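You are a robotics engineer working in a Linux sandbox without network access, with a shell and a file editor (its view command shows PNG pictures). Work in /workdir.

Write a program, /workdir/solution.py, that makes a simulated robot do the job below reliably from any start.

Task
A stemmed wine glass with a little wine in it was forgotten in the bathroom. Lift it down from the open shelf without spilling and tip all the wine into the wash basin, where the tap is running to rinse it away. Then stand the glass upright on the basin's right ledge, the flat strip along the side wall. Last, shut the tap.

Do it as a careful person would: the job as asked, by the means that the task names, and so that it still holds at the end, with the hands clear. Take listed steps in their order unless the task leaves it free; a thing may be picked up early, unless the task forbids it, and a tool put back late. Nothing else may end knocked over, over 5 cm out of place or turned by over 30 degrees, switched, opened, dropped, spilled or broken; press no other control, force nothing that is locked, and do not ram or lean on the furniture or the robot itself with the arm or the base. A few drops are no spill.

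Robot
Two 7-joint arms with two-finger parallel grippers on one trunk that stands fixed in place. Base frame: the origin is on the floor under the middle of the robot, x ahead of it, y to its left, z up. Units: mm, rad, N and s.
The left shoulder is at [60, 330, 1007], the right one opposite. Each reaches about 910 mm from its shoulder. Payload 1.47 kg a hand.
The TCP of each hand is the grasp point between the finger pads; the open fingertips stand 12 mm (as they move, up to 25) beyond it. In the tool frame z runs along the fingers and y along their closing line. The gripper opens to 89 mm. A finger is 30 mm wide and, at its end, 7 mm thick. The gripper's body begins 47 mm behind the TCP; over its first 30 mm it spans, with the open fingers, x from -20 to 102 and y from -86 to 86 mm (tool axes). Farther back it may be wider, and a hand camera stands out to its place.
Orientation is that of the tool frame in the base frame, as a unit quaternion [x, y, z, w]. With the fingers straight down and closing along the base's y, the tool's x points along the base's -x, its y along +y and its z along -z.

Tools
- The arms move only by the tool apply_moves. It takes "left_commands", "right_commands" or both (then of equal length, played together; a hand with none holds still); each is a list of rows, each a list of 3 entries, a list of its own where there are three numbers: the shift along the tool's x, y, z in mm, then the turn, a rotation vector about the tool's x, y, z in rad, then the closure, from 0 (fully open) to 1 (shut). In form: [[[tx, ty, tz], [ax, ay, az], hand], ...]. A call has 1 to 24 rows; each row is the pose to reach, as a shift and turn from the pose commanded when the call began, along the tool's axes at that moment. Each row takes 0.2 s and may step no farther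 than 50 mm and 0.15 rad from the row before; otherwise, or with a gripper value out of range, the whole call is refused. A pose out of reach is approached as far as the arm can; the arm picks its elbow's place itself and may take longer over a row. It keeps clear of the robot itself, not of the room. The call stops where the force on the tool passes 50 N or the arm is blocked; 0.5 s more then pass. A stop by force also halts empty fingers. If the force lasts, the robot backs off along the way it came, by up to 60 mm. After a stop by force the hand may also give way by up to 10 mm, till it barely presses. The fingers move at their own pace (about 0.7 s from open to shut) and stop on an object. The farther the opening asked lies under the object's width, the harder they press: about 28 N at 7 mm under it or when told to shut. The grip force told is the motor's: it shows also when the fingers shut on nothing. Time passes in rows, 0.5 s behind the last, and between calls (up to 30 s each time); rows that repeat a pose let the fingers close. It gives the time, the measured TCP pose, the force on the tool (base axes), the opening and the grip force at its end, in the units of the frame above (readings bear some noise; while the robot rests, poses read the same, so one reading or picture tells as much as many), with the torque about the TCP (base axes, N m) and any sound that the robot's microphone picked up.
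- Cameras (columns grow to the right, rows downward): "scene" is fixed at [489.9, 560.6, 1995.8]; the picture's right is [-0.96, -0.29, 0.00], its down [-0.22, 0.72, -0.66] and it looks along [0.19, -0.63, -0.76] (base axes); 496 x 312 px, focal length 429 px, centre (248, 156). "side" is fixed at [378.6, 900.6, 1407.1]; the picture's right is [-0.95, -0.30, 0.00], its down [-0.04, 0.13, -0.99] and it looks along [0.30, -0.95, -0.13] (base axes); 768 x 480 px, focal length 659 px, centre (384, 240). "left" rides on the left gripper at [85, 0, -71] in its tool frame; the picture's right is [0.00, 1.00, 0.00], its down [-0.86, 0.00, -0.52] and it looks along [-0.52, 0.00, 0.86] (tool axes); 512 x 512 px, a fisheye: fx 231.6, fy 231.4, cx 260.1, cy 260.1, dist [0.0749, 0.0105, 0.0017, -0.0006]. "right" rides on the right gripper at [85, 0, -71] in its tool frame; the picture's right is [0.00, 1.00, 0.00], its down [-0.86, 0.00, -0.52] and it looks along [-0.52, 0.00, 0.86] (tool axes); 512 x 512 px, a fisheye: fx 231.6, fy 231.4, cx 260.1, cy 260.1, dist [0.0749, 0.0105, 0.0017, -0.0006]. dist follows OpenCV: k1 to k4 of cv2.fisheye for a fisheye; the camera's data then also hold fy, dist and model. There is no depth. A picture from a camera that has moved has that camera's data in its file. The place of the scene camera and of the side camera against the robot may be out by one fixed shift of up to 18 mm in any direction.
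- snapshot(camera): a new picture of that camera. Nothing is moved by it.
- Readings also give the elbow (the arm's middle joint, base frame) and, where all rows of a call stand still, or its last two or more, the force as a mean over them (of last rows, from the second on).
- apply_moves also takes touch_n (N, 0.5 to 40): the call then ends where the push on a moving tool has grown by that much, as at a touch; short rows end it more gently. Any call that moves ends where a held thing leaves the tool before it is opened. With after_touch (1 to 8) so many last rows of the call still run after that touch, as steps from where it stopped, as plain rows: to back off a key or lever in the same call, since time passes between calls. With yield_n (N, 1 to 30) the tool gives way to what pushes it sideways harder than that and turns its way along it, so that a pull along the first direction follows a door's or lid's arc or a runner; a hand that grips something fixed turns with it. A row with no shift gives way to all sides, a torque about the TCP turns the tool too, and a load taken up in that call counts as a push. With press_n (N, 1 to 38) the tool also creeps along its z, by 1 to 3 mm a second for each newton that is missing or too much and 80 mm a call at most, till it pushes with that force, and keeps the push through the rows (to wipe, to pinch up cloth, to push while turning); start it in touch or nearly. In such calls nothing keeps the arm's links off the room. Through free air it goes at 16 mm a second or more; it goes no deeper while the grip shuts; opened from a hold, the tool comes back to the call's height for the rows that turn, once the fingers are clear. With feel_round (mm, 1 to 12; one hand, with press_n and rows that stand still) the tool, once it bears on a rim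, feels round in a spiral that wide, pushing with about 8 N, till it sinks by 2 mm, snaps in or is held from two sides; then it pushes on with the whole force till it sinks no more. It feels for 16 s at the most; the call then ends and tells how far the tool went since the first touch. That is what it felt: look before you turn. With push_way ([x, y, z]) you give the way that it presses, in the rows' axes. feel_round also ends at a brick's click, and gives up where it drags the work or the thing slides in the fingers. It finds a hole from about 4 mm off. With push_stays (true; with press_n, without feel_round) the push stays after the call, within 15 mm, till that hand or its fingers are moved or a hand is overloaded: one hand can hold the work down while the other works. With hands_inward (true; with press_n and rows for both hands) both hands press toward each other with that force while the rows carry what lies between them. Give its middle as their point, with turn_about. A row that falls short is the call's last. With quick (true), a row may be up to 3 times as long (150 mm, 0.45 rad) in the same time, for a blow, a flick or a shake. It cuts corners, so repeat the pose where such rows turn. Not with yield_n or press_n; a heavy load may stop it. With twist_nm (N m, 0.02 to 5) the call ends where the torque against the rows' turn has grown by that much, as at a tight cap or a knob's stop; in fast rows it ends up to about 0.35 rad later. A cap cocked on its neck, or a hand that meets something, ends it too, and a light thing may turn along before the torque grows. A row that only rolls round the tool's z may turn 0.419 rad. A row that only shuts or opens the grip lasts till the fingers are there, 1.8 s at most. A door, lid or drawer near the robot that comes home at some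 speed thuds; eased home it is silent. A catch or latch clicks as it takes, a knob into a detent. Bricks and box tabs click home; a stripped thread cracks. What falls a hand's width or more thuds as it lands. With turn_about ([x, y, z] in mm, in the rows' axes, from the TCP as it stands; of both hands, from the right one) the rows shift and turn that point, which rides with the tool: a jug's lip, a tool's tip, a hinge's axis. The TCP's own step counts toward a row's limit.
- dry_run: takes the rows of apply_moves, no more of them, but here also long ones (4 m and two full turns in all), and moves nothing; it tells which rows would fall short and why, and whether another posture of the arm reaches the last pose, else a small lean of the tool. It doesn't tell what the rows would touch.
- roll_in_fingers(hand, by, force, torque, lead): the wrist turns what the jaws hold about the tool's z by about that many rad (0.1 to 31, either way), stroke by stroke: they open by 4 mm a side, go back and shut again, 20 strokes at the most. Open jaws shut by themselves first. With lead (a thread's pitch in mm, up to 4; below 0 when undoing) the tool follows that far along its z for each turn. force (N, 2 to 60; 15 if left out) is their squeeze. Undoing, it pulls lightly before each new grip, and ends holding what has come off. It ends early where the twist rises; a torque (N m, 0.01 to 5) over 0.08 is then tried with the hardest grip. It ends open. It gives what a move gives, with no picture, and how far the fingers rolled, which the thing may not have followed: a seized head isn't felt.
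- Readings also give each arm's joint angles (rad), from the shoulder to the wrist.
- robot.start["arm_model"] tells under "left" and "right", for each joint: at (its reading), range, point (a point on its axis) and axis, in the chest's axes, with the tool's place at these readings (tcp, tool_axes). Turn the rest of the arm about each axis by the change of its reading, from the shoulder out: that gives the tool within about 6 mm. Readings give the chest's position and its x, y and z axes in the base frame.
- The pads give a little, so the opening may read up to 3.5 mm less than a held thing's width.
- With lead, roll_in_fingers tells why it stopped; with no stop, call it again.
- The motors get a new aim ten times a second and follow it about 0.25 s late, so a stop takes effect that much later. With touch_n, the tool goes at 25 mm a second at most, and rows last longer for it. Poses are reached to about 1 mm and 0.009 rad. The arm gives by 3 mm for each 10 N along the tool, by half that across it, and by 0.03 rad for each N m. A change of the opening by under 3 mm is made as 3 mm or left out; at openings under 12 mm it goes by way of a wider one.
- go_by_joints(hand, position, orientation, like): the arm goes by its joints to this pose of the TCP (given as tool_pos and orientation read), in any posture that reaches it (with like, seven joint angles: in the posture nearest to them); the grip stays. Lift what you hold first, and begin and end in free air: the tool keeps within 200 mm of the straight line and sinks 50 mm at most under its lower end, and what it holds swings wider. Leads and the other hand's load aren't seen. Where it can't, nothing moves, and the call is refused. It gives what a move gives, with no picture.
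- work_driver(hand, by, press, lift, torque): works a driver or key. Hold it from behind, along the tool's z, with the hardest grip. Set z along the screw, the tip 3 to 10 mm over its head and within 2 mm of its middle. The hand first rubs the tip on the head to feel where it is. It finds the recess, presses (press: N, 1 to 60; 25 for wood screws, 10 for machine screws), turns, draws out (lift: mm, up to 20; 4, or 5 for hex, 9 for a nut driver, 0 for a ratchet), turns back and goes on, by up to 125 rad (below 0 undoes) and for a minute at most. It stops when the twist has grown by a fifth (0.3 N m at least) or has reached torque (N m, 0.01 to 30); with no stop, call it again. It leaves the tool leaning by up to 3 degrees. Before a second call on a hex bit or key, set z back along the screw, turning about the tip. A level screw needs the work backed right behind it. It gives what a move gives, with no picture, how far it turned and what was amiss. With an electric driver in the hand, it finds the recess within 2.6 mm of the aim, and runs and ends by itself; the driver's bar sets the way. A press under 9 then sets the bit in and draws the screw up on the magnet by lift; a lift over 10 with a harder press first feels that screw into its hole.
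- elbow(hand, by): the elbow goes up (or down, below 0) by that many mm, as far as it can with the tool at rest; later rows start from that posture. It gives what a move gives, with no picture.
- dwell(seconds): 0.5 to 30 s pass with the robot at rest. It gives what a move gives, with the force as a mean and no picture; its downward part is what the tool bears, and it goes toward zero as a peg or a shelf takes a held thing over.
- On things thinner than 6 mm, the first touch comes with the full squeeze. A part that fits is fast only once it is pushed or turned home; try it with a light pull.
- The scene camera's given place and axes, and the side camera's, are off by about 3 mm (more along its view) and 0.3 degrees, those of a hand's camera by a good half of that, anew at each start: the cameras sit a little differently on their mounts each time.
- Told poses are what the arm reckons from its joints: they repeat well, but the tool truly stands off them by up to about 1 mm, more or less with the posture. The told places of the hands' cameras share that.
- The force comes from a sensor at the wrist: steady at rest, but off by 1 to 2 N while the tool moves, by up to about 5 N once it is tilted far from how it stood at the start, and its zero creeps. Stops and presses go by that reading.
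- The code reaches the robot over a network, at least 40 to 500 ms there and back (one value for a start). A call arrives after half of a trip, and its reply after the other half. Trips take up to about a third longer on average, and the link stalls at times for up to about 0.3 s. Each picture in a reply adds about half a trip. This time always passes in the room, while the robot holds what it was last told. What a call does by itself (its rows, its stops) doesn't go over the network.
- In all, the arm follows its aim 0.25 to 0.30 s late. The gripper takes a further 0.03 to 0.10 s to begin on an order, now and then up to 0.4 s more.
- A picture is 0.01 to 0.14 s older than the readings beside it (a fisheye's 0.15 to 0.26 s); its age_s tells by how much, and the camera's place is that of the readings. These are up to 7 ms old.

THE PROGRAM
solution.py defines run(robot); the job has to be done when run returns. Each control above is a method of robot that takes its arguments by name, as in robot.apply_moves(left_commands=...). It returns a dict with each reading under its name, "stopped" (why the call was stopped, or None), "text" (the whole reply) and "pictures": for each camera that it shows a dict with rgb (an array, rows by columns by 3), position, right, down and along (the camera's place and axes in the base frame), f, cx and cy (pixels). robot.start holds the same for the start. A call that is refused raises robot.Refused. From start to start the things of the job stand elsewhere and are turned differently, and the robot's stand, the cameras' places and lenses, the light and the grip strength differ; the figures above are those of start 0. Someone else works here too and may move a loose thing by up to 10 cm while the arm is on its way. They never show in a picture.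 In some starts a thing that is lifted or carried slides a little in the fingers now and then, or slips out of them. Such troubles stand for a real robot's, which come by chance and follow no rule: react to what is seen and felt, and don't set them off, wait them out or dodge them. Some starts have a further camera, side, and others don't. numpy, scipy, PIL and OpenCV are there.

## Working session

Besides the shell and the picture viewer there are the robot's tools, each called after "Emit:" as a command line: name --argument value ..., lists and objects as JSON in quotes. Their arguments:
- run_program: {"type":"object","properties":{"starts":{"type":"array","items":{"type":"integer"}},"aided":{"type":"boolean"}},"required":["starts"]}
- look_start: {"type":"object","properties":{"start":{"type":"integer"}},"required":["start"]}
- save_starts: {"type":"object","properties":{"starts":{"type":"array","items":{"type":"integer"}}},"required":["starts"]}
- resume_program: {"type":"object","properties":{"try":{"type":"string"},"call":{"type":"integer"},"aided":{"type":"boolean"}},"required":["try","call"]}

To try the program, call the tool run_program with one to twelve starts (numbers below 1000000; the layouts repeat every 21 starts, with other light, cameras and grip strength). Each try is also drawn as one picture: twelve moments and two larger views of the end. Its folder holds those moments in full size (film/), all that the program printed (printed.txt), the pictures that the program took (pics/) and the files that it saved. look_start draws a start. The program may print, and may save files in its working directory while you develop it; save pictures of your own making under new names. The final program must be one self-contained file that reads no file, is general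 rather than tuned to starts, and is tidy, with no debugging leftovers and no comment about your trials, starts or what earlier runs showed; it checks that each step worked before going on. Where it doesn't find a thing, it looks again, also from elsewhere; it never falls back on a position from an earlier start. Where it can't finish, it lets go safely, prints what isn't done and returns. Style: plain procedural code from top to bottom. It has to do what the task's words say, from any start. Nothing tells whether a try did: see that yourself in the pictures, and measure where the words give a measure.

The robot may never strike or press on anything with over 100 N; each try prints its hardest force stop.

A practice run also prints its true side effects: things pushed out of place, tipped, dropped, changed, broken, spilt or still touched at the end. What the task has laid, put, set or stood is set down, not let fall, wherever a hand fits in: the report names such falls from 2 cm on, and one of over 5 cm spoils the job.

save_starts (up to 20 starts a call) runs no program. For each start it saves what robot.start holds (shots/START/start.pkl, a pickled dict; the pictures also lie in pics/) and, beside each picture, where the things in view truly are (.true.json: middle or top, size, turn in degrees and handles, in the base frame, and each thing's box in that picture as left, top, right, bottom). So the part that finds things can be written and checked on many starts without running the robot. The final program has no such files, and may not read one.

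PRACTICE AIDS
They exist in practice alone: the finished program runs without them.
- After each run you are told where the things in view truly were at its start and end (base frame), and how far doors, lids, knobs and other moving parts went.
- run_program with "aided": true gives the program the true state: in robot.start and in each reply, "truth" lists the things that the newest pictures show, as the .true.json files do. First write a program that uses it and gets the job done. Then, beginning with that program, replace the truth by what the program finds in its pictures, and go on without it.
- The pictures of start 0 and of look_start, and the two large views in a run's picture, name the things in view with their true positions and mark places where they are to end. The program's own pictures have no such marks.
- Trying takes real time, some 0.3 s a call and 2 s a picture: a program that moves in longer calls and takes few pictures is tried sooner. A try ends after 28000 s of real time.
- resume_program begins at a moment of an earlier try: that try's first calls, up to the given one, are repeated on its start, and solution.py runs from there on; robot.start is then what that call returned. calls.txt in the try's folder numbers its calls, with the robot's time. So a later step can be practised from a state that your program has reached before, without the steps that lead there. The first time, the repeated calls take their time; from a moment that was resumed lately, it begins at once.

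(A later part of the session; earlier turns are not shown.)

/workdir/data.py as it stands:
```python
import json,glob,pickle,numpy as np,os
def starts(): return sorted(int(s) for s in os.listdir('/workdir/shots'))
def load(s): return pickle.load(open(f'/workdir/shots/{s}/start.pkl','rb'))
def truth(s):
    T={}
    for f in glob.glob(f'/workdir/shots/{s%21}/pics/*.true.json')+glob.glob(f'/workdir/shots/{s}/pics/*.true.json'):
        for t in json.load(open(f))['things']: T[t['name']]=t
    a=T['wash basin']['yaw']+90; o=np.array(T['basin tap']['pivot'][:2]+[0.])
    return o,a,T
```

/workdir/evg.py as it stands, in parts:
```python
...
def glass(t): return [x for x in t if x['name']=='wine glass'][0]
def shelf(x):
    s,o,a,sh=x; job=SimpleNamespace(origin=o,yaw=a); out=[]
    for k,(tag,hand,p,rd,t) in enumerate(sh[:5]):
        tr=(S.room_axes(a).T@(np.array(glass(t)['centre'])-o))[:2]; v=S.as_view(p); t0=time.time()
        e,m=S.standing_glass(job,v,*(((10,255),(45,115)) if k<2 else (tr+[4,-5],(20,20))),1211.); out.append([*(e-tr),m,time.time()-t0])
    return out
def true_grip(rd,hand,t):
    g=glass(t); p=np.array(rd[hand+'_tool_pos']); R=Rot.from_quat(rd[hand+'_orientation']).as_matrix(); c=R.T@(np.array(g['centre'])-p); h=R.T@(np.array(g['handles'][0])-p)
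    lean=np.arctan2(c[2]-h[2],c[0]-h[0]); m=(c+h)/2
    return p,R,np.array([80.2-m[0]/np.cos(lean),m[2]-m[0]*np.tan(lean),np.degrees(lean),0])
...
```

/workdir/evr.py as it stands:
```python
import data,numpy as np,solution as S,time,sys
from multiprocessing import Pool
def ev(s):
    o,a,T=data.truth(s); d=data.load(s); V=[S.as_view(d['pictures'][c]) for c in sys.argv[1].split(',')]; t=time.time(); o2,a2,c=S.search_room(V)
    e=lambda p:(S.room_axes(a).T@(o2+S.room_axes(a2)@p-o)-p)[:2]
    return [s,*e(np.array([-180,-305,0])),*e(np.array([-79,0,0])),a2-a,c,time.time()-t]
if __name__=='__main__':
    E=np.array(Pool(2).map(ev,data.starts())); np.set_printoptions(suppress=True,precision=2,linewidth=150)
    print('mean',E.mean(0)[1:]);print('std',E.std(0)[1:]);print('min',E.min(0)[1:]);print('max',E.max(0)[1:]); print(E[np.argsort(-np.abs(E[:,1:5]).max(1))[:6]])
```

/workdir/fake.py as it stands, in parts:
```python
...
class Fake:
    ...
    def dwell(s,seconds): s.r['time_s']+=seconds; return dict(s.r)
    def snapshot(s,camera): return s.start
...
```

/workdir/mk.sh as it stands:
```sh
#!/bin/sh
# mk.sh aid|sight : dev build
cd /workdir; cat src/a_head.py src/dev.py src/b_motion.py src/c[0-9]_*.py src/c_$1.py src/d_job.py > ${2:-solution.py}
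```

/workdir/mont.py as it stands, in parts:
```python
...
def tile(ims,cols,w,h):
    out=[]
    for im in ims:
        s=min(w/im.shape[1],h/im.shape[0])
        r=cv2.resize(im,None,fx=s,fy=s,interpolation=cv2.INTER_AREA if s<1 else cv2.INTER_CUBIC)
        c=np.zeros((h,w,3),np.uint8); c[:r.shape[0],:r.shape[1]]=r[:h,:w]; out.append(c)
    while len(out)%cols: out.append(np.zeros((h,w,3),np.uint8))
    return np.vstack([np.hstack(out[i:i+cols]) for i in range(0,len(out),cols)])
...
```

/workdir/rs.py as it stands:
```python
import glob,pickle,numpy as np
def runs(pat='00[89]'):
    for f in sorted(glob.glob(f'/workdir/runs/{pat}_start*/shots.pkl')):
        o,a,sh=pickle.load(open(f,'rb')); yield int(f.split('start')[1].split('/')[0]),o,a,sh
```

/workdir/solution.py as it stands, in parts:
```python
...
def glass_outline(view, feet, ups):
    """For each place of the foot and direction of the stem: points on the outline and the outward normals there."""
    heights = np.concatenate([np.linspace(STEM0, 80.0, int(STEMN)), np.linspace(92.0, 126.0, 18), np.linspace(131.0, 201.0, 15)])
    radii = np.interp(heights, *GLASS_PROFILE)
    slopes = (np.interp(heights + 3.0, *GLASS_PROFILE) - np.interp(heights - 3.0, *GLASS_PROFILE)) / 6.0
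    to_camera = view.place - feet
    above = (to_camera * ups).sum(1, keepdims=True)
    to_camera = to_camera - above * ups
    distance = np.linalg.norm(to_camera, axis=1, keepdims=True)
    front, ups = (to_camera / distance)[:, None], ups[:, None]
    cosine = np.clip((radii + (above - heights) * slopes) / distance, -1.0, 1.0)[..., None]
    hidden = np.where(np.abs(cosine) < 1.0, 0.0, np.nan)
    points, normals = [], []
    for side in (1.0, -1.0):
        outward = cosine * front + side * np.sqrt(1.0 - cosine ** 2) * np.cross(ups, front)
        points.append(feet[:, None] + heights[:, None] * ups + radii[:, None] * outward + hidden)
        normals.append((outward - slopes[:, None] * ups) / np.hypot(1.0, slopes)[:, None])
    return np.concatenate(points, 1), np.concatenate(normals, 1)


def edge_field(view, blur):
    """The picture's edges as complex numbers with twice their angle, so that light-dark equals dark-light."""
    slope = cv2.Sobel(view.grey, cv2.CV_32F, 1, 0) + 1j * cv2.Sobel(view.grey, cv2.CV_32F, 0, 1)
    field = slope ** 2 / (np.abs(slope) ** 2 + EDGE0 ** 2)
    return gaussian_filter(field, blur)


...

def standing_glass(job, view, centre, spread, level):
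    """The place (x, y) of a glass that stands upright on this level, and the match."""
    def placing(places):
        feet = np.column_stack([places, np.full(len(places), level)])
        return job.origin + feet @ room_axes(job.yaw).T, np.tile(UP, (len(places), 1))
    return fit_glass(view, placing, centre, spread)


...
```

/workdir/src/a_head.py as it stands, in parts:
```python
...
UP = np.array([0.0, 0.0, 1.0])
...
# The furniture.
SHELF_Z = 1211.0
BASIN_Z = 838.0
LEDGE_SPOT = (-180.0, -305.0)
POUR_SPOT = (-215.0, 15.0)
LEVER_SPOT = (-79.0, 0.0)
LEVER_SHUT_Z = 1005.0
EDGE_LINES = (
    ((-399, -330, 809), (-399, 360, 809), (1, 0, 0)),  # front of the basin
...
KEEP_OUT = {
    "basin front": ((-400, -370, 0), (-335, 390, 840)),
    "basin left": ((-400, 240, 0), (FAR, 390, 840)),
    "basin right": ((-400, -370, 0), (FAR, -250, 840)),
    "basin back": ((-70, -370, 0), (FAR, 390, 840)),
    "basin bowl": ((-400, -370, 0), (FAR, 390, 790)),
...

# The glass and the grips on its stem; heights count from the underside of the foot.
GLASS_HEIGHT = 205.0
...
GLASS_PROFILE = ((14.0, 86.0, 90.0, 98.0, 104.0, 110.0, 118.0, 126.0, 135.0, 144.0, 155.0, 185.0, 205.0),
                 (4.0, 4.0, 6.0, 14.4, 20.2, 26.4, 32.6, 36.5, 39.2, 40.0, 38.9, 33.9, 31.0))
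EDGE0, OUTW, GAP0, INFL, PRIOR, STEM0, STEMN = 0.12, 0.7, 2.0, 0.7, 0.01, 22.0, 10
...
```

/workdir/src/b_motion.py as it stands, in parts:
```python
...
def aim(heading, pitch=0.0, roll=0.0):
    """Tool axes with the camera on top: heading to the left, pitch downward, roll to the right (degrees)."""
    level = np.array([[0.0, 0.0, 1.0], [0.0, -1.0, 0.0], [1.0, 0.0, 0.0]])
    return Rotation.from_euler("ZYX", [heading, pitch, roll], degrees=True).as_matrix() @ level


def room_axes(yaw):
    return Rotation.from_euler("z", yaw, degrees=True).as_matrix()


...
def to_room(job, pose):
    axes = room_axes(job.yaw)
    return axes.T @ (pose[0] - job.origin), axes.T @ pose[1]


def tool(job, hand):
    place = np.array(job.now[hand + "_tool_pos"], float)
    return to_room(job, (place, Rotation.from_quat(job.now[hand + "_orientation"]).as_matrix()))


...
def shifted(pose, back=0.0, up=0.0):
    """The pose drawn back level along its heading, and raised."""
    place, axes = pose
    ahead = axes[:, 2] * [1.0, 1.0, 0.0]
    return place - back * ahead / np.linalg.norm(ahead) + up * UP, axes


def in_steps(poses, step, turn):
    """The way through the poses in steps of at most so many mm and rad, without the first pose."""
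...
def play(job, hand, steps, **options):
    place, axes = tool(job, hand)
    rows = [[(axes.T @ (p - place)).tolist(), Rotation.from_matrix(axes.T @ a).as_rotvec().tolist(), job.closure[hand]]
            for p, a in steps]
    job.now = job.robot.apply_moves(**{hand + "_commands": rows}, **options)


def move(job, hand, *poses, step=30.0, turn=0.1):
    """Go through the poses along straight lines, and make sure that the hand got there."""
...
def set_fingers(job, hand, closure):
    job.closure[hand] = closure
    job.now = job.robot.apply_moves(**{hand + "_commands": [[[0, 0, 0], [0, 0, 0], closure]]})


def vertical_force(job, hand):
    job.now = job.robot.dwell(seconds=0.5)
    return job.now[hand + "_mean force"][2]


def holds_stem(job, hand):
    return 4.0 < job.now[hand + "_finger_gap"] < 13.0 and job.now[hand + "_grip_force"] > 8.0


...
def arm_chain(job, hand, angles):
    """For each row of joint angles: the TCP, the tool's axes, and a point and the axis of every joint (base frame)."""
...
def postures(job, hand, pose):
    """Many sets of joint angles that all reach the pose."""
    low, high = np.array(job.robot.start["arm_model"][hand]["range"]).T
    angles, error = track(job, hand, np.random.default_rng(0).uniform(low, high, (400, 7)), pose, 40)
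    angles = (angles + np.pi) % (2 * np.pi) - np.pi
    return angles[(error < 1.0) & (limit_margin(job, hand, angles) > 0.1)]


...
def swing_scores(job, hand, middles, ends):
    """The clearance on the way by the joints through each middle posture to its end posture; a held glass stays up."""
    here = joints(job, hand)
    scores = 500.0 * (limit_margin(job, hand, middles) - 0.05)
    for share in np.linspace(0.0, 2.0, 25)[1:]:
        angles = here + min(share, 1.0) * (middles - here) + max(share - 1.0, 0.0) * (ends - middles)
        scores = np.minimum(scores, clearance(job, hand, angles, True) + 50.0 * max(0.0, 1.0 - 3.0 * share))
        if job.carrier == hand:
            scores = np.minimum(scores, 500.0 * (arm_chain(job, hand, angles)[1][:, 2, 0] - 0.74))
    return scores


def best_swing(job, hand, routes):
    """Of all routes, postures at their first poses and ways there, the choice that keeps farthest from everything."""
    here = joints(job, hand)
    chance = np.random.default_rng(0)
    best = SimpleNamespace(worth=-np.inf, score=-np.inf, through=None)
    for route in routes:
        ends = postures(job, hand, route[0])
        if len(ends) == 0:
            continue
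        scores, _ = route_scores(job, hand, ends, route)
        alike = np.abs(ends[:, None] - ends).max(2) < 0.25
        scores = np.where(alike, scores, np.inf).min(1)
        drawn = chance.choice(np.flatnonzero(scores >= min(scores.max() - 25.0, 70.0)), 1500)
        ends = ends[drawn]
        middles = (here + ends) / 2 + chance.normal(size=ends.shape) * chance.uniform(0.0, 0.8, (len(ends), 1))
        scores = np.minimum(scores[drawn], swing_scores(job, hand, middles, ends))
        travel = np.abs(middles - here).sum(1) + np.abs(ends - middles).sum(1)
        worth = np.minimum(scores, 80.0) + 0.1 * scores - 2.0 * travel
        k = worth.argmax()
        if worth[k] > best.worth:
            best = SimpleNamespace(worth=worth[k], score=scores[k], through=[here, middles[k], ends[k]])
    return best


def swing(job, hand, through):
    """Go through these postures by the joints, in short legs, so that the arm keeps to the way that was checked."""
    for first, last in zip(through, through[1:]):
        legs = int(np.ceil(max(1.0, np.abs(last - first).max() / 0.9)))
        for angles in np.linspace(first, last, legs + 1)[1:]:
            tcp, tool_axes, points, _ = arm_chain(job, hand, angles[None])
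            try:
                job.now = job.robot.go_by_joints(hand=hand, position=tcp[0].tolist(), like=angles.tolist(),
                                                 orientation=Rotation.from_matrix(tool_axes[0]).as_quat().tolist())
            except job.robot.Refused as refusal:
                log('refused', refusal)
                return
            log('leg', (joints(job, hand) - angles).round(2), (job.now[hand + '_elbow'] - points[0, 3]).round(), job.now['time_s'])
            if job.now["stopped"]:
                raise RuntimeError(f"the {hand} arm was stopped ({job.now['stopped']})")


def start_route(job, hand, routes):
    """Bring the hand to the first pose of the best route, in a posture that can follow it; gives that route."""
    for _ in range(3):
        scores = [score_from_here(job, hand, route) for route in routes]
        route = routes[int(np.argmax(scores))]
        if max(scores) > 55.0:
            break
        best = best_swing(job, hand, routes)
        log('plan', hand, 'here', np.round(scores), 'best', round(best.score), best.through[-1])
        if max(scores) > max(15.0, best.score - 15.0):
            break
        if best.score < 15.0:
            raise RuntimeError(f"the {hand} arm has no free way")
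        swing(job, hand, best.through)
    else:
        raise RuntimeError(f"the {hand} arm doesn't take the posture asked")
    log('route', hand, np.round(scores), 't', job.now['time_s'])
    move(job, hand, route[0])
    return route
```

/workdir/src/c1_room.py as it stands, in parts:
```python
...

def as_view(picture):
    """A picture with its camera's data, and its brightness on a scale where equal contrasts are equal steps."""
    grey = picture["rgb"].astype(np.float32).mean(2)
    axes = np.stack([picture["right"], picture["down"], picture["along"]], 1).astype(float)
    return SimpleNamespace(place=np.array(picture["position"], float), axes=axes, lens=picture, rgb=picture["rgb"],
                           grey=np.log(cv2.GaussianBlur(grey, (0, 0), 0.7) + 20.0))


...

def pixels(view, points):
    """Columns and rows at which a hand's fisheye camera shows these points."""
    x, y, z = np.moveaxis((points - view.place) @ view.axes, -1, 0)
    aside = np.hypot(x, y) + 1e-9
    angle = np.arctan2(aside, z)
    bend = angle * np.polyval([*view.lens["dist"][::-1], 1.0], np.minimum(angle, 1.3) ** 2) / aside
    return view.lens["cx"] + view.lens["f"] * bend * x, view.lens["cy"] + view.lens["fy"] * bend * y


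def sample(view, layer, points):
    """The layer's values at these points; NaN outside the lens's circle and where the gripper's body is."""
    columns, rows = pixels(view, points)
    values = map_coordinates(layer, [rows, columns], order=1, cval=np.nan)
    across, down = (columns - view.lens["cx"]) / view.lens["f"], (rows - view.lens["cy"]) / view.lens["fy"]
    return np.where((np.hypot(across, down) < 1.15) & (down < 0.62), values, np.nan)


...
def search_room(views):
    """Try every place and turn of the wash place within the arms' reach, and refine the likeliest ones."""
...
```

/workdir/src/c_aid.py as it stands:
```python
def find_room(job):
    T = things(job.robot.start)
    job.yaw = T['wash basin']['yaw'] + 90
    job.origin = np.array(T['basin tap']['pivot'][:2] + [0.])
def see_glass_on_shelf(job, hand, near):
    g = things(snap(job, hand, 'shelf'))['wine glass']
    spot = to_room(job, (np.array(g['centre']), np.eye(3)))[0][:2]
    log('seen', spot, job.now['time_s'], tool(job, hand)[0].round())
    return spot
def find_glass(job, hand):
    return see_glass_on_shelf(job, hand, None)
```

```bash
cd /workdir; export OMP_NUM_THREADS=1; sed -i 's/(4.0, 4.0, 6.0, 14.4, 20.2, 26.4, 32.6, 36.5, 39.2, 40.0, 38.9, 33.9, 31.0)/(4.0, 4.0, 6.2, 15.0, 21.2, 27.1, 32.9, 36.6, 39.2, 40.0, 38.9, 34.2, 31.2)/' src/a_head.py; ./mk.sh aid; cat > cal2.py <<'E'
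import rs,data,numpy as np,solution as S
np.set_printoptions(suppress=True,precision=1,linewidth=200)
L=[((-42,411,1230),(-42,411,1500),(0,1,0)),((-62,0,1198),(-62,390,1198),(-1,0,0))]
for k in (0,1):
  for a_,b_,n in L:
    A=[]
    for s,o,a,sh in rs.runs():
        R=S.room_axes(a); v=S.as_view(sh[k][2]); P=np.linspace(a_,b_,10); N=np.tile(n,(10,1)); off=np.arange(-18,18.1,.5)
        ac=o+(P[:,None]+off[:,None]*N[:,None])@R.T; ah=4*(N@R.T)[:,None]
        st=np.nan_to_num(S.sample(v,v.grey,ac+ah)-S.sample(v,v.grey,ac-ah)); A.append(np.where(st.max(1)>.15,off[st.argmax(1)],np.nan))
    A=np.array(A); print(k,n,'by point',np.nanmedian(A,0),'by run',np.nanmedian(A,1))
E
python3 -W ignore cal2.py; python3 evr.py left,right
```

```text
0 (0, 1, 0) by point [  1.5   2.    2.    1.2 -11.2   3.2 -11.2 -10.8 -11.5 -11.5] by run [-3.8 -8.  -6.  -5.8 -6.5 -6.2 -6.5  0.  -2.2 -5.8 -7.8 -7.2 -3.  -2.8 -4.8 -3. ]
0 (-1, 0, 0) by point [-1.8 -1.8 -2.  -1.2 10.8 -1.  -1.5 -1.2 -1.8 -2. ] by run [-3.5 -1.2 -1.2 -2.2  1.8 -6.2 -1.   1.  -2.5 -0.8 -1.5 -4.8  0.  -1.2  3.8 -4. ]
1 (0, 1, 0) by point [  2.5   2.5   2.8  -4.2 -10.8   1.5 -10.5 -11.  -11.5 -10. ] by run [ -9.   -2.8  -5.2   0.8  -8.   -0.5  -1.5  -0.5  -8.  -12.  -12.5  -8.   -7.5  -9.8   2.5  -3.2]
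1 (-1, 0, 0) by point [-1.5 -1.8 -2.5 -1.  -0.2 -1.  -2.5 -0.5 -1.  -0.8] by run [-2.5 -1.  -2.  -2.5  1.2 -5.  -1.   0.  -1.  -0.5 -1.5 -3.  -0.5  0.   4.2 -2. ]
mean [0.52 0.27 0.21 0.38 0.06 0.65 0.68]
std [2.27 2.04 1.94 2.14 0.15 0.04 0.14]
min [-3.61 -6.42 -3.42 -6.68 -0.23  0.59  0.54]
max [7.98 5.68 5.6  5.89 0.53 0.74 1.01]
[[ 98.     7.98   3.32   5.51   4.13   0.46   0.62   0.57]
 [203.     7.49   3.27   5.6    3.89   0.35   0.62   0.57]
 [182.    -3.12  -6.42  -2.35  -6.68  -0.15   0.73   0.55]
 [ 28.     1.41   5.68   0.79   5.89   0.12   0.59   0.62]
 [ 77.    -0.8    4.7   -1.4    4.9    0.11   0.73   0.54]
 [ 13.     0.99  -4.32   1.29  -4.42  -0.06   0.63   0.98]]
```

```bash
cd /workdir; export OMP_NUM_THREADS=1; cat > evw.py <<'E'
import rs,numpy as np,solution as S,cv2,mont
from evg import true_grip
np.set_printoptions(suppress=True,precision=2,linewidth=200)
ims=[]
for s,o,a,sh in rs.runs():
    T={y[0].split()[0]:y for y in sh}; row=[]
    for tg in('over','upright'):
        tag,hand,p,rd,t=T[tg]; P,R,g=true_grip(rd,hand,t); v=S.as_view(p)
        f=lambda h:np.nanmedian(S.sample(v,v.grey,P+np.array([[h-g[0],y,g[1]] for y in range(-10,11,2)])@R.T))
        row.append(np.array([f(h) for h in (100,104,108,112,116,120,126,135,145)]))
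        ims.append(p['rgb'][150:330,130:390,::-1])
    print(s,row[0],row[1])
cv2.imwrite('v/a.png',mont.tile(ims,6,260,180))
E
python3 evw.py
```

```text
0 [4.52 4.13 3.39 3.24 3.36 3.34 3.62 4.79 4.84] [4.43 4.89 5.2  5.15 5.04 5.08 4.99 4.89 4.74]
1 [4.62 4.28 3.58 3.35 3.55 3.5  5.05 5.01 5.07] [5.03 5.27 5.32 5.18 5.26 5.13 5.14 4.94 4.98]
14 [4.85 4.51 4.57 4.57 4.58 4.64 4.72 5.32 5.32] [4.95 4.93 5.32 5.36 5.3  5.32 5.3  5.31 5.31]
2 [4.87 4.44 4.54 4.54 4.58 4.72 4.85 5.28 5.27] [5.14 5.29 5.28 5.26 5.24 5.26 5.26 5.26 5.27]
24 [3.98 3.62 3.44 3.62 3.62 3.72 4.44 5.06 5.04] [4.74 5.41 5.48 5.25 5.39 5.37 5.26 5.08 5.03]
26 [4.66 4.05 3.65 3.42 3.72 3.77 4.36 5.31 5.02] [4.88 4.74 5.54 5.55 5.36 5.31 5.45 5.34 5.08]
27 [4.41 3.51 3.35 3.44 3.5  3.62 4.21 4.95 4.83] [4.6  4.31 5.09 5.19 5.05 5.18 5.07 4.95 4.81]
29 [4.27 4.12 4.02 4.1  4.12 3.59 3.5  4.96 4.91] [4.5  5.14 5.35 5.12 5.25 5.22 5.11 4.87 4.87]
30 [4.71 3.75 3.65 3.37 3.63 3.62 3.77 5.17 5.11] [4.89 4.7  5.51 5.5  5.26 5.39 5.31 5.08 5.05]
31 [4.36 3.49 3.33 3.45 3.52 3.66 4.3  4.98 4.89] [4.67 4.38 5.32 5.19 5.22 5.25 5.14 4.96 4.9 ]
32 [4.59 3.64 3.42 3.54 3.58 3.78 4.25 5.13 5.02] [4.72 4.57 5.4  5.31 5.29 5.32 5.23 5.09 4.99]
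33 [4.66 4.32 3.67 3.54 3.7  3.65 3.99 5.09 5.06] [4.67 4.61 5.32 5.31 5.09 5.21 5.14 4.93 4.9 ]
34 [4.72 4.41 4.42 4.51 3.59 3.73 4.36 4.99 4.95] [4.89 4.85 5.44 5.37 5.28 5.31 5.2  4.98 5.01]
36 [4.48 3.63 3.55 3.37 3.6  3.58 3.83 5.03 5.  ] [4.71 4.7  5.42 5.38 5.27 5.28 5.21 4.98 4.99]
37 [4.47 4.37 4.49 4.48 4.52 4.57 4.9  5.32 5.32] [4.84 4.82 5.1  5.35 5.31 5.34 5.33 5.33 5.34]
41 [3.59 3.53 3.56 3.58 3.58 3.73 3.81 5.26 5.03] [4.4  4.42 4.52 4.84 5.21 5.13 5.23 5.12 4.87]
```

View /workdir/v/a.png

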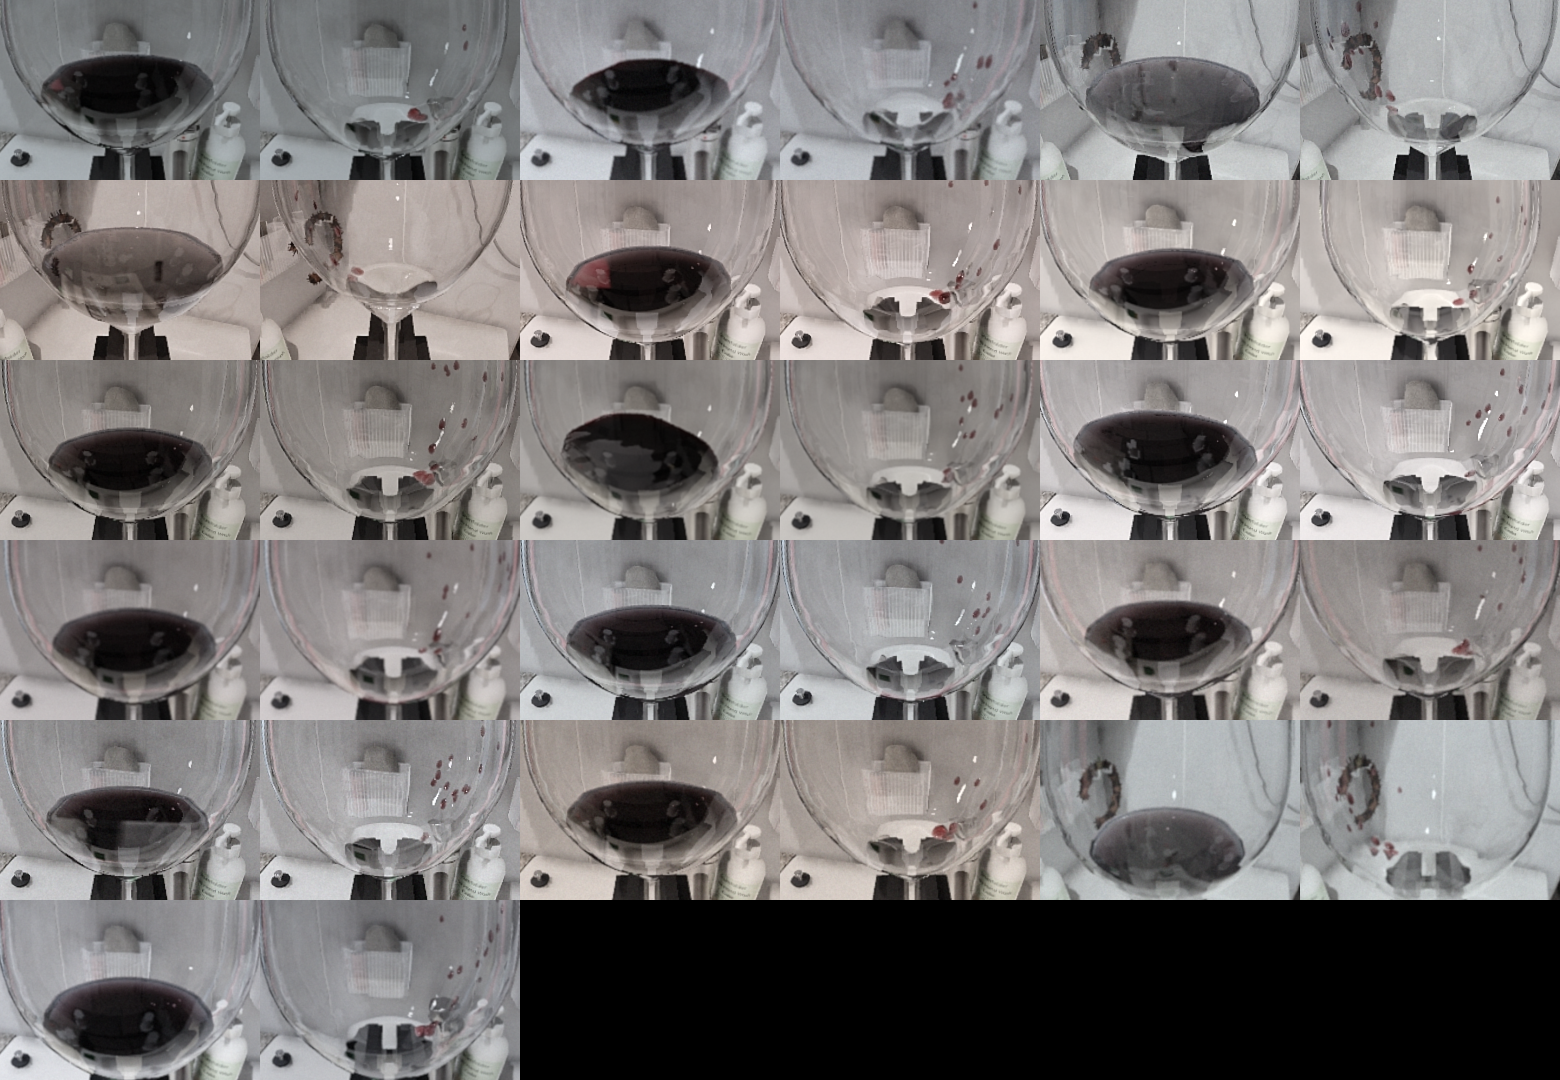

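```bash
cd /workdir; export OMP_NUM_THREADS=1; cp -r src src_aided; cp solution.py aided_solution.py
python3 - <<'E'
p='src/a_head.py'; s=open(p).read()
i=s.index('# The glass and the grips')
s=s[:i]+'''# The glass; heights count from the underside of its foot.
GLASS_HEIGHT = 205.0
RIM_RADIUS = 31.0
PROFILE_HEIGHTS = (14.0, 86.0, 90.0, 98.0, 104.0, 110.0, 118.0, 126.0, 135.0, 144.0, 155.0, 185.0, 205.0)
PROFILE_RADII = (4.0, 4.0, 6.2, 15.0, 21.2, 27.1, 32.9, 36.6, 39.2, 40.0, 38.9, 34.2, 31.2)

# A grip tells where the glass is against a pose: the pose's height on the stem, how far the stem lies ahead
# of it (tool z) and aside (tool y), and by how many degrees the glass leans away from the hand.
HIGH_GRIP = np.array([77.0, 2.0, 0.0, 0.0])
LOW_GRIP = np.array([39.0, 9.0, 0.0, -10.0])
AJAR = 0.55
SHUT = 1.0

# Where the stem goes from the left hand to the right one (base frame), and the hands' headings there.
MEETING_PLACE = np.array([510.0, 130.0, 1305.0])
LEFT_HEADING = -90.0
RIGHT_HEADING = 38.0


'''
s=s.replace('''SHELF_Z = 1211.0
BASIN_Z = 838.0
LEDGE_SPOT = (-180.0, -305.0)
POUR_SPOT = (-215.0, 15.0)
LEVER_SPOT = (-79.0, 0.0)
LEVER_SHUT_Z = 1005.0
''','''SHELF_MIDDLE = np.array([10.0, 255.0, 1211.0])  # of the open compartment's floor
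SHELF_RANGE = (45.0, 115.0)
LEDGE_SPOT = np.array([-180.0, -305.0, 838.0])
POUR_SPOT = (-215.0, 15.0)
LEVER_SHUT = np.array([-79.0, 0.0, 1005.0])  # the top of the tap's lever when it is down
''')
open(p,'w').write(s)

p='src/b_motion.py'; s=open(p).read()
s=s.replace("""                log('refused', refusal)
""","""                log('refused', refusal)  # dev
""").replace("except job.robot.Refused as refusal:","except job.robot.Refused:").replace("log('refused', refusal)","log('refused')")
s=s.replace(", job.now['time_s'])\n",", job.now['time_s'])  # dev\n").replace("best.through[-1])\n","best.through[-1])  # dev\n")
s=s.replace("    chance = np.random.default_rng(0)\n    best =","    best =").replace("drawn = chance.choice","drawn = job.chance.choice")
s=s.replace("(here + ends) / 2 + chance.normal(size=ends.shape) * chance.uniform(0.0, 0.8, (len(ends), 1))","(here + ends) / 2 + job.chance.normal(size=ends.shape) * job.chance.uniform(0.0, 0.8, (len(ends), 1))")
s=s.replace("np.random.default_rng(0).uniform(low, high, (400, 7))","job.chance.uniform(low, high, (400, 7))")
s=s.replace("""            scores = np.minimum(scores, 500.0 * (arm_chain(job, hand, angles)[1][:, 2, 0] - 0.74))
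""","""            upright, _, rising = arm_chain(job, hand, angles)[1][:, 2].T
            scores = np.minimum(scores, 500.0 * (upright - 0.74) + 150.0 * np.minimum(rising, 0.0))
""")
open(p,'w').write(s)

p='src/c1_room.py'; s=open(p).read()
i=s.index('def as_view'); j=s.index('def pixels')
s=s[:i]+'''def as_view(job, picture):
    """A picture with its camera's pose, and its brightness on a scale where equal contrasts are equal steps."""
    axes = np.stack([picture["right"], picture["down"], picture["along"]], 1).astype(float)
    place, axes = to_room(job, (np.array(picture["position"], float), axes))
    grey = cv2.GaussianBlur(picture["rgb"].astype(np.float32).mean(2), (0, 0), 0.7)
    return SimpleNamespace(place=place, axes=axes, lens=picture, grey=np.log(grey + 20.0))


def take_view(job, hand):
    job.now = job.robot.dwell(seconds=0.5)
    return as_view(job, snap(job, hand, 'view')["pictures"][hand])  # dev
    return as_view(job, job.robot.snapshot(camera=hand)["pictures"][hand])


'''+s[j:]
s=s.rstrip('\n')+'''


def find_room(job):
    """Set the room's frame from both hands' pictures; till then it equals the base frame."""
    views = [as_view(job, job.robot.start["pictures"][hand]) for hand in ("left", "right")]
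    for _ in range(4):
        origin, yaw, contrast = search_room(views)
        log('room', origin, yaw, contrast)  # dev
        if contrast > 0.4:
            job.origin, job.yaw = origin, yaw
            return
        for hand in ("left", "right"):
            place, axes = tool(job, hand)
            inward = [0.0, -0.12 * place[1], 0.0]
            move(job, hand, (place + inward, Rotation.from_euler("y", -8.0, degrees=True).as_matrix() @ axes))
        views = [take_view(job, hand) for hand in ("left", "right")]
    raise RuntimeError("the wash basin is not to be seen")


'''
open(p,'w').write(s)
E
cat > src/c2_glass.py <<'E'
# ---------------------------------------------------------------- finding the glass

def glass_in(pose, grip):
    """The place of the glass's foot and the direction of its stem, for one grip or for rows of them."""
    place, axes = pose
    height, ahead, aside, lean = np.moveaxis(grip, -1, 0)[..., None]
    up = np.cos(np.radians(lean)) * axes[:, 0] + np.sin(np.radians(lean)) * axes[:, 2]
    return place + ahead * axes[:, 2] + aside * axes[:, 1] - height * up, up


def holding_pose(foot, heading, grip):
    """The pose in which a hand with this grip has the glass upright at this place."""
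    axes = aim(heading, -grip[3])
    return foot - glass_in((np.zeros(3), axes), grip)[0], axes


def glass_outline(view, feet, ups):
    """For each place of the foot and direction of the stem: points on the outline and the outward normals there."""
    heights = np.concatenate([np.linspace(22.0, 80.0, 10), np.linspace(92.0, 126.0, 18), np.linspace(131.0, 201.0, 15)])
    below, radii, above = (np.interp(heights + step, PROFILE_HEIGHTS, PROFILE_RADII) for step in (-3.0, 0.0, 3.0))
    slopes = (above - below) / 6.0
    to_camera = view.place - feet
    camera_height = (to_camera * ups).sum(1, keepdims=True)
    to_camera = to_camera - camera_height * ups
    distance = np.linalg.norm(to_camera, axis=1, keepdims=True)
    front, ups = (to_camera / distance)[:, None], ups[:, None]
    cosine = np.clip((radii + (camera_height - heights) * slopes) / distance, -1.0, 1.0)[..., None]
    hidden = np.where(np.abs(cosine) < 1.0, 0.0, np.nan)
    points, normals = [], []
    for side in (1.0, -1.0):
        outward = cosine * front + side * np.sqrt(1.0 - cosine ** 2) * np.cross(ups, front)
        points.append(feet[:, None] + heights[:, None] * ups + radii[:, None] * outward + hidden)
        normals.append((outward - slopes[:, None] * ups) / np.hypot(1.0, slopes)[:, None])
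    return np.concatenate(points, 1), np.concatenate(normals, 1)


def edge_field(view, blur):
    """The picture's edges as complex numbers with twice their angle, so that light-dark equals dark-light."""
    slope = cv2.Sobel(view.grey, cv2.CV_32F, 1, 0) + 1j * cv2.Sobel(view.grey, cv2.CV_32F, 0, 1)
    return gaussian_filter(slope ** 2 / (np.abs(slope) ** 2 + 0.12 ** 2), blur)


def outline_match(view, feet, ups, blur):
    """How well the picture's edges follow each outline, less how well they follow a line a little outside it."""
    points, normals = glass_outline(view, feet, ups)
    pixel = normals * np.linalg.norm(points - view.place, axis=2, keepdims=True) / view.lens["f"]
    on, outside = points + 0.7 * pixel, points + (2.7 + 2.0 * blur) * pixel
    way = np.array(pixels(view, outside)) - np.array(pixels(view, on))
    way = np.exp(-2j * np.arctan2(way[1], way[0]))
    field = edge_field(view, blur)
    match = ((sample(view, field, on) - 0.7 * sample(view, field, outside)) * way).real
    return np.nansum(match, 1) / np.maximum(np.isfinite(match).sum(1), 0.6 * match.shape[1])


def fit_glass(job, view, pose, centre, spread):
    """The grip within centre +- spread that puts the glass best on the picture, and its match (0 to 1)."""
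    spread = np.array(spread, float)
    grips = centre + spread * job.chance.uniform(-1.0, 1.0, (6000, 4))
    for blur, scatter in ((2.5, 0.12), (1.8, 0.08), (1.2, 0.05), (0.8, 0.03), (0.8, 0.015), (0.8, 0.0)):
        match = outline_match(view, *glass_in(pose, grips), blur) - 0.01 * np.abs(grips[:, 3] - centre[3])
        best = grips[np.argsort(-match)[:30]]
        grips = np.repeat(best, 40, 0) + scatter * spread * job.chance.normal(size=(1200, 4))
        grips = np.clip(np.concatenate([best, grips]), centre - spread, centre + spread)
    return best[0], match.max()


def standing_glass(job, hand, middle, reach):
    """The foot of a glass that the hand sees standing within this reach (x, y) of the middle, or None."""
    pose = middle, aim(0.0)
    found, match = fit_glass(job, take_view(job, hand), pose, np.zeros(4), (0.0, *reach, 0.0))
    log('standing', glass_in(pose, found)[0], match, truth_of(job, hand))  # dev
    return glass_in(pose, found)[0] if match > 0.3 else None


def update_grip(job, view):
    """See where the glass now sits in the carrier's fingers, in which it may have slid."""
    middle = np.array([max(job.grip[0], 50.0), 8.0, 0.0, job.grip[3]])
    found, match = fit_glass(job, view, tool(job, job.carrier), middle, (96.0 - middle[0], 16.0, 5.0, 8.0))
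    log('grip', found, match, truth_of(job, job.carrier))  # dev
    if match > 0.38:
        job.grip = found * [1.0, 1.0, 0.0, 1.0]


def shows_wine(job, view):
    """Whether the bottom of the upright bowl in the hand is darker than its middle."""
    place, axes = tool(job, job.carrier)
    foot, up = glass_in((place, axes), job.grip)
    across = np.linspace(-10.0, 10.0, 11)[:, None, None] * axes[:, 1]
    bottom, middle = (np.nanmedian(sample(view, view.grey, foot + np.outer(heights, up) + across))
                      for heights in ((112.0, 116.0, 120.0), (135.0, 140.0, 145.0)))
    log('wine', bottom - middle)  # dev
    return bottom < middle - 0.35


E
rm -f src/c_aid.py
cat > src/d_job.py <<'E'
# ---------------------------------------------------------------- the steps of the job

def look_pose(y=270.0):
    return np.array([-250.0, y, SHELF_MIDDLE[2] + 80.0]), aim(0.0)


def shelf_pose(foot):
    """The hand round the stem, turned so that it clears the compartment's side walls."""
    return holding_pose(foot, np.interp(foot[1], [150.0, 210.0, 300.0, 360.0], [-28.0, 0.0, 0.0, 28.0]), HIGH_GRIP)


def pour_poses(heading, pitch, side):
    """From upright to emptied, with the lip over the basin's bowl all the way."""
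    lip = np.array([GLASS_HEIGHT - HIGH_GRIP[0], side * RIM_RADIUS, HIGH_GRIP[1]])
    poses = []
    for roll, lip_z in ((0, 1215), (45, 1080), (75, 970), (90, 925), (110, 895), (145, 880)):
        axes = aim(heading, pitch * min(1.0, roll / 75), side * roll)
        poses.append((np.array([*POUR_SPOT, lip_z]) - axes @ lip, axes))
    return poses


def fetch_routes(foot):
    """The ways from in front of the glass to the end of the pour."""
    grip = shelf_pose(foot)
    return [[shifted(grip, 200.0), grip, shifted(grip, 190.0, 15.0), *pour_poses(*way)]
            for way in ((10.0, PP1, 1), (-70.0, PP2, -1))]


def shelf_routes(foot):
    """The way to put the glass back on the shelf, and out again without it."""
    down = shelf_pose(foot)
    return [[shifted(down, 190.0, 20.0), shifted(down, up=20.0), down, shifted(down, 70.0), shifted(down, 190.0)]]


def ledge_routes(grip):
    """The ways from over the basin to the ledge, and back without the glass."""
    routes = []
    for heading, place, first_heading in ((-48.0, (-210.0, -135.0, 1045.0), -20.0),
                                          (-70.0, (-220.0, -165.0, 1060.0), -70.0)):
        over = np.array(place), aim(first_heading, -grip[3])
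        down = holding_pose(LEDGE_SPOT, heading, grip)
        routes.append([over, shifted(down, up=65.0), down, shifted(down, 70.0), shifted(down, 110.0, 110.0),
                       shifted(over, up=40.0)])
    return routes


def check_hold(job):
    if not holds_stem(job, job.carrier):
        raise RuntimeError("the glass has left the fingers")


def find_glass(job, hand):
    for y in (270.0, 330.0, 200.0):
        move(job, hand, look_pose(y))
        foot = standing_glass(job, hand, SHELF_MIDDLE, SHELF_RANGE)
        if foot is not None:
            return foot
    raise RuntimeError("the glass is not to be seen on the shelf")


def close_in(job, hand, foot):
    """Near the stem in stages and look again at each; gives the foot's place, or None if the glass was moved."""
    for back in (200.0, 110.0, 45.0, 0.0):
        move(job, hand, shifted(shelf_pose(foot), back), step=20.0)
        seen = standing_glass(job, hand, SHELF_MIDDLE, SHELF_RANGE)
        if seen is None or np.linalg.norm(seen - foot) > 8.0 + 0.08 * back:
            return None
        foot = seen
    move(job, hand, shelf_pose(foot))
    return foot


def lift(job, hand):
    """Grip the stem and raise the glass off the shelf; tells whether it came along."""
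    empty = vertical_force(job, hand)
    set_fingers(job, hand, SHUT)
    if not holds_stem(job, hand):
        return False
    move(job, hand, shifted(tool(job, hand), up=15.0), step=4.0)
    weight = empty - vertical_force(job, hand)
    log('lifted', weight, job.now[hand + '_finger_gap'])  # dev
    return holds_stem(job, hand)


def take_glass(job, hand):
    """Lift the glass out of the shelf; gives the poses for the pour."""
    job.closure[hand] = AJAR
    start_route(job, hand, [[look_pose(), *route] for route in fetch_routes(SHELF_MIDDLE + [0.0, 55.0, 0.0])])
    for _ in range(6):
        foot = find_glass(job, hand)
        route = start_route(job, hand, fetch_routes(foot))
        job.shelf_spot = close_in(job, hand, foot)
        if job.shelf_spot is not None and lift(job, hand):
            job.carrier, job.grip = hand, HIGH_GRIP
            move(job, hand, shifted(tool(job, hand), 190.0), step=20.0)
            check_hold(job)
            return route[3:]
        set_fingers(job, hand, AJAR)
        move(job, hand, shifted(tool(job, hand), max(0.0, tool(job, hand)[0][0] + 200.0)), step=20.0)
    raise RuntimeError("the glass could not be gripped")


def pour(job, poses):
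    """Tip the glass over the basin and raise it again; tells whether it is seen empty."""
    hand = job.carrier
    move(job, hand, poses[0], step=25.0)
    for _ in range(3):
        check_hold(job)
        move(job, hand, *poses[1:3], step=25.0, turn=0.08)
        move(job, hand, *poses[3:], step=15.0, turn=0.05)
        job.now = job.robot.dwell(seconds=5.0)
        snap(job, hand, 'poured')  # dev
        move(job, hand, *poses[-2::-1], step=30.0, turn=0.12)
        check_hold(job)
        view = take_view(job, hand)
        update_grip(job, view)
        if not shows_wine(job, view):
            return True
    return False


def taking_pose(job):
    """The right hand round the stem, just under the fingers of the left one."""
    foot, up = glass_in(tool(job, "left"), job.grip)
    under = foot + (job.grip[0] - HIGH_GRIP[0] + LOW_GRIP[0]) * up
    return holding_pose(under - LOW_GRIP[0] * UP, RIGHT_HEADING - job.yaw, LOW_GRIP)


def hand_over(job):
    """Pass the glass from the left hand, which doesn't reach the ledge, to the right one."""
    offer = to_room(job, holding_pose(MEETING_PLACE - HIGH_GRIP[0] * UP, LEFT_HEADING, HIGH_GRIP))
    start_route(job, "left", [[offer, shifted(offer, 110.0)]])
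    check_hold(job)
    take = taking_pose(job)
    job.closure["right"] = AJAR
    start_route(job, "right", [[shifted(take, 170.0), take, *route] for route in ledge_routes(LOW_GRIP)])
    for _ in range(3):
        for back in (130.0, 60.0):
            move(job, "right", shifted(taking_pose(job), back))
            update_grip(job, take_view(job, "right"))
        move(job, "right", taking_pose(job), step=15.0)
        snap(job, 'right', 'round')  # dev
        set_fingers(job, "right", SHUT)
        log('both', job.now['right_finger_gap'], job.now['left_finger_gap'], job.now['right_wrist_force'])  # dev
        if holds_stem(job, "right"):
            set_fingers(job, "left", AJAR)
            job.carrier, job.grip = "right", LOW_GRIP
            move(job, "left", shifted(offer, 110.0), step=20.0)
            check_hold(job)
            return
        set_fingers(job, "right", AJAR)
    move(job, "right", shifted(take, 170.0))
    raise RuntimeError("the right hand misses the stem")


def lower_until_borne(job, hand, down):
    """Lower the glass till a second light push no longer moves it."""
    for _ in range(5):
        before = tool(job, hand)
        play(job, hand, in_steps([before, shifted(down, up=-15.0)], 2.0, 0.1)[:24], touch_n=4.0)
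        height = tool(job, hand)[0][2]
        log('lower', height - down[0][2], job.now['stopped'])  # dev
        if job.now["stopped"] and before[0][2] - height < 2.5 and height < down[0][2] + 15.0:
            return
    raise RuntimeError("the glass finds no footing")


def set_down(job, routes, spot):
    """Stand the glass on the spot and take the hand away; tells whether it is then seen standing there."""
    hand = job.carrier
    route = start_route(job, hand, routes)
    move(job, hand, route[1], step=25.0)
    check_hold(job)
    update_grip(job, take_view(job, hand))
    place, axes = tool(job, hand)
    down = place + spot - glass_in((place, axes), job.grip)[0], axes
    move(job, hand, shifted(down, up=20.0), step=15.0)
    lower_until_borne(job, hand, down)
    set_fingers(job, hand, AJAR)
    job.carrier = None
    job.keep_out["glass"] = (spot - [42.0, 42.0, 0.0], spot + [42.0, 42.0, GLASS_HEIGHT])
    move(job, hand, shifted(tool(job, hand), 70.0), step=15.0)
    seen = None
    for pose in route[4:]:
        move(job, hand, pose)
        if seen is None:
            seen = standing_glass(job, hand, spot, (20.0, 20.0))
    return seen is not None


def shut_tap(job):
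    """Press the lever down with the shut fingers; tells whether it bears them at the height where it is shut."""
    routes = []
    for heading in (15.0, -20.0):
        press = shifted((LEVER_SHUT + 24.0 * UP, aim(heading, 25.0)), 16.0)
        routes.append([shifted(press, 130.0, 60.0), shifted(press, up=40.0), press])
    job.closure["right"] = SHUT
    away, _, (place, axes) = start_route(job, "right", routes)
    shut = False
    for aside in (0.0, 7.0, -7.0):
        press = place + [0.0, aside, 0.0], axes
        move(job, "right", shifted(press, up=40.0))
        free = vertical_force(job, "right")
        play(job, "right", in_steps([tool(job, "right"), shifted(press, up=-10.0)], 4.0, 0.1), touch_n=20.0)
        borne = vertical_force(job, "right") - free > 4.0 or job.now["stopped"]
        shut = borne and abs(tool(job, "right")[0][2] - place[2]) < 4.0
        log('tap', job.now['right_mean force'][2] - free, tool(job, "right")[0] - press[0])  # dev
        snap(job, 'right', 'tap')  # dev
        move(job, "right", shifted(press, up=40.0))
        if shut:
            break
    move(job, "right", away)
    return shut


def let_go(job):
    """After a trouble, stand the glass where the hand reaches; the fingers open only once it is borne."""
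    if job.carrier is None or not holds_stem(job, job.carrier):
        return
    try:
        if job.carrier == job.fetcher:
            set_down(job, shelf_routes(job.shelf_spot), job.shelf_spot)
        else:
            set_down(job, ledge_routes(LOW_GRIP), LEDGE_SPOT)
    except (RuntimeError, job.robot.Refused) as trouble:
        print(f"The glass was not put down: {trouble}.")


def run(robot):
    job = SimpleNamespace(robot=robot, now=robot.start, origin=np.zeros(3), yaw=0.0, keep_out=dict(KEEP_OUT),
                          closure={"left": 0.0, "right": 0.0}, fetcher=None, carrier=None, grip=None, shelf_spot=None,
                          chance=np.random.default_rng(0))
    done = {"emptying the glass": False, "standing it on the ledge": False, "shutting the tap": False}
    try:
        find_room(job)

        # The right hand may start close by the hair dryer on the side wall.
        place, axes = tool(job, "right")
        move(job, "right", (place + [-30.0, 110.0, 0.0], axes))

        # The ledge is on the right hand's side, so that hand fetches the glass if it reaches all of the shelf.
        far_corner = shelf_pose(SHELF_MIDDLE + [30.0, 105.0, 0.0])
        job.fetcher = "right" if len(postures(job, "right", far_corner)) > 20 else "left"
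        done["emptying the glass"] = pour(job, take_glass(job, job.fetcher))

        if job.carrier == "left":
            hand_over(job)
        grip = HIGH_GRIP if job.fetcher == "right" else LOW_GRIP
        done["standing it on the ledge"] = set_down(job, ledge_routes(grip), LEDGE_SPOT)
        done["shutting the tap"] = shut_tap(job)
    except (RuntimeError, robot.Refused) as trouble:
        print(f"Stopped: {trouble}.")
        log(job.now['text'])  # dev
        let_go(job)
    missing = [step for step in done if not done[step]]
    print("Not done: " + ", ".join(missing) + "." if missing else "All done.")
    finish(job)  # dev
E
cat > src/dev.py <<'E'
# ---------------------------------------------------------------- dev only
import pickle
LOG = []
SHOTS = []
PP1, PP2 = 15.0, 12.0
def log(*a):
    LOG.append(' '.join(str(np.round(x, 2)) if isinstance(x, (np.ndarray, float, np.floating)) else str(x) for x in a))
def snap(job, hand, tag):
    s = job.robot.snapshot(camera=hand)
    SHOTS.append((tag, hand, s['pictures'][hand], {k: v for k, v in job.now.items() if k not in ('pictures', 'truth')}, s.get('truth')))
    return s
def truth_of(job, hand):
    g = {t['name']: t for t in SHOTS[-1][4] or []}.get('wine glass')
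    if not g:
        return 't %.0f' % job.now['time_s']
    c, h = (to_room(job, (np.array(x), np.eye(3)))[0] for x in (g['centre'], g['handles'][0]))
    p, R = tool(job, hand)
    ci, hi = R.T @ (c - p), R.T @ (h - p)
    lean = np.arctan2(ci[2] - hi[2], ci[0] - hi[0]); m = (ci + hi) / 2
    return 'TRUE %s grip %s' % (c.round(), np.round([80.2 - m[0] / np.cos(lean), m[2] - m[0] * np.tan(lean), m[1], np.degrees(lean)]))
def finish(job):
    pickle.dump((job.origin, job.yaw, SHOTS), open('shots.pkl', 'wb'))
    open('log.txt', 'w').write('\n'.join(LOG) + '\n')


E
cat > mk.sh <<'E'
#!/bin/sh
# mk.sh dev|final [out]
cd /workdir
if [ "$1" = final ]; then cat src/a_head.py src/b_motion.py src/c[0-9]_*.py src/d_job.py | grep -v '# dev$' > ${2:-solution.py}
else cat src/a_head.py src/dev.py src/b_motion.py src/c[0-9]_*.py src/d_job.py > ${2:-solution.py}; fi
E
./mk.sh dev; grep -n 'log(\|snap(' src/b_motion.py; tail -3 src/b_motion.py | cat -A | tail -3; cat data.py
```

```text
228:                log('refused')  # dev
230:            log('leg', (joints(job, hand) - angles).round(2), (job.now[hand + '_elbow'] - points[0, 3]).round(), job.now['time_s'])  # dev
243:        log('plan', hand, 'here', np.round(scores), 'best', round(best.score), best.through[-1])  # dev
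251:    log('route', hand, np.round(scores), 't', job.now['time_s'])  # dev
    return route$
$
$
import json,glob,pickle,numpy as np,os
def starts(): return sorted(int(s) for s in os.listdir('/workdir/shots'))
def load(s): return pickle.load(open(f'/workdir/shots/{s}/start.pkl','rb'))
def truth(s):
    T={}
    for f in glob.glob(f'/workdir/shots/{s%21}/pics/*.true.json')+glob.glob(f'/workdir/shots/{s}/pics/*.true.json'):
        for t in json.load(open(f))['things']: T[t['name']]=t
    a=T['wash basin']['yaw']+90; o=np.array(T['basin tap']['pivot'][:2]+[0.])
    return o,a,T
```

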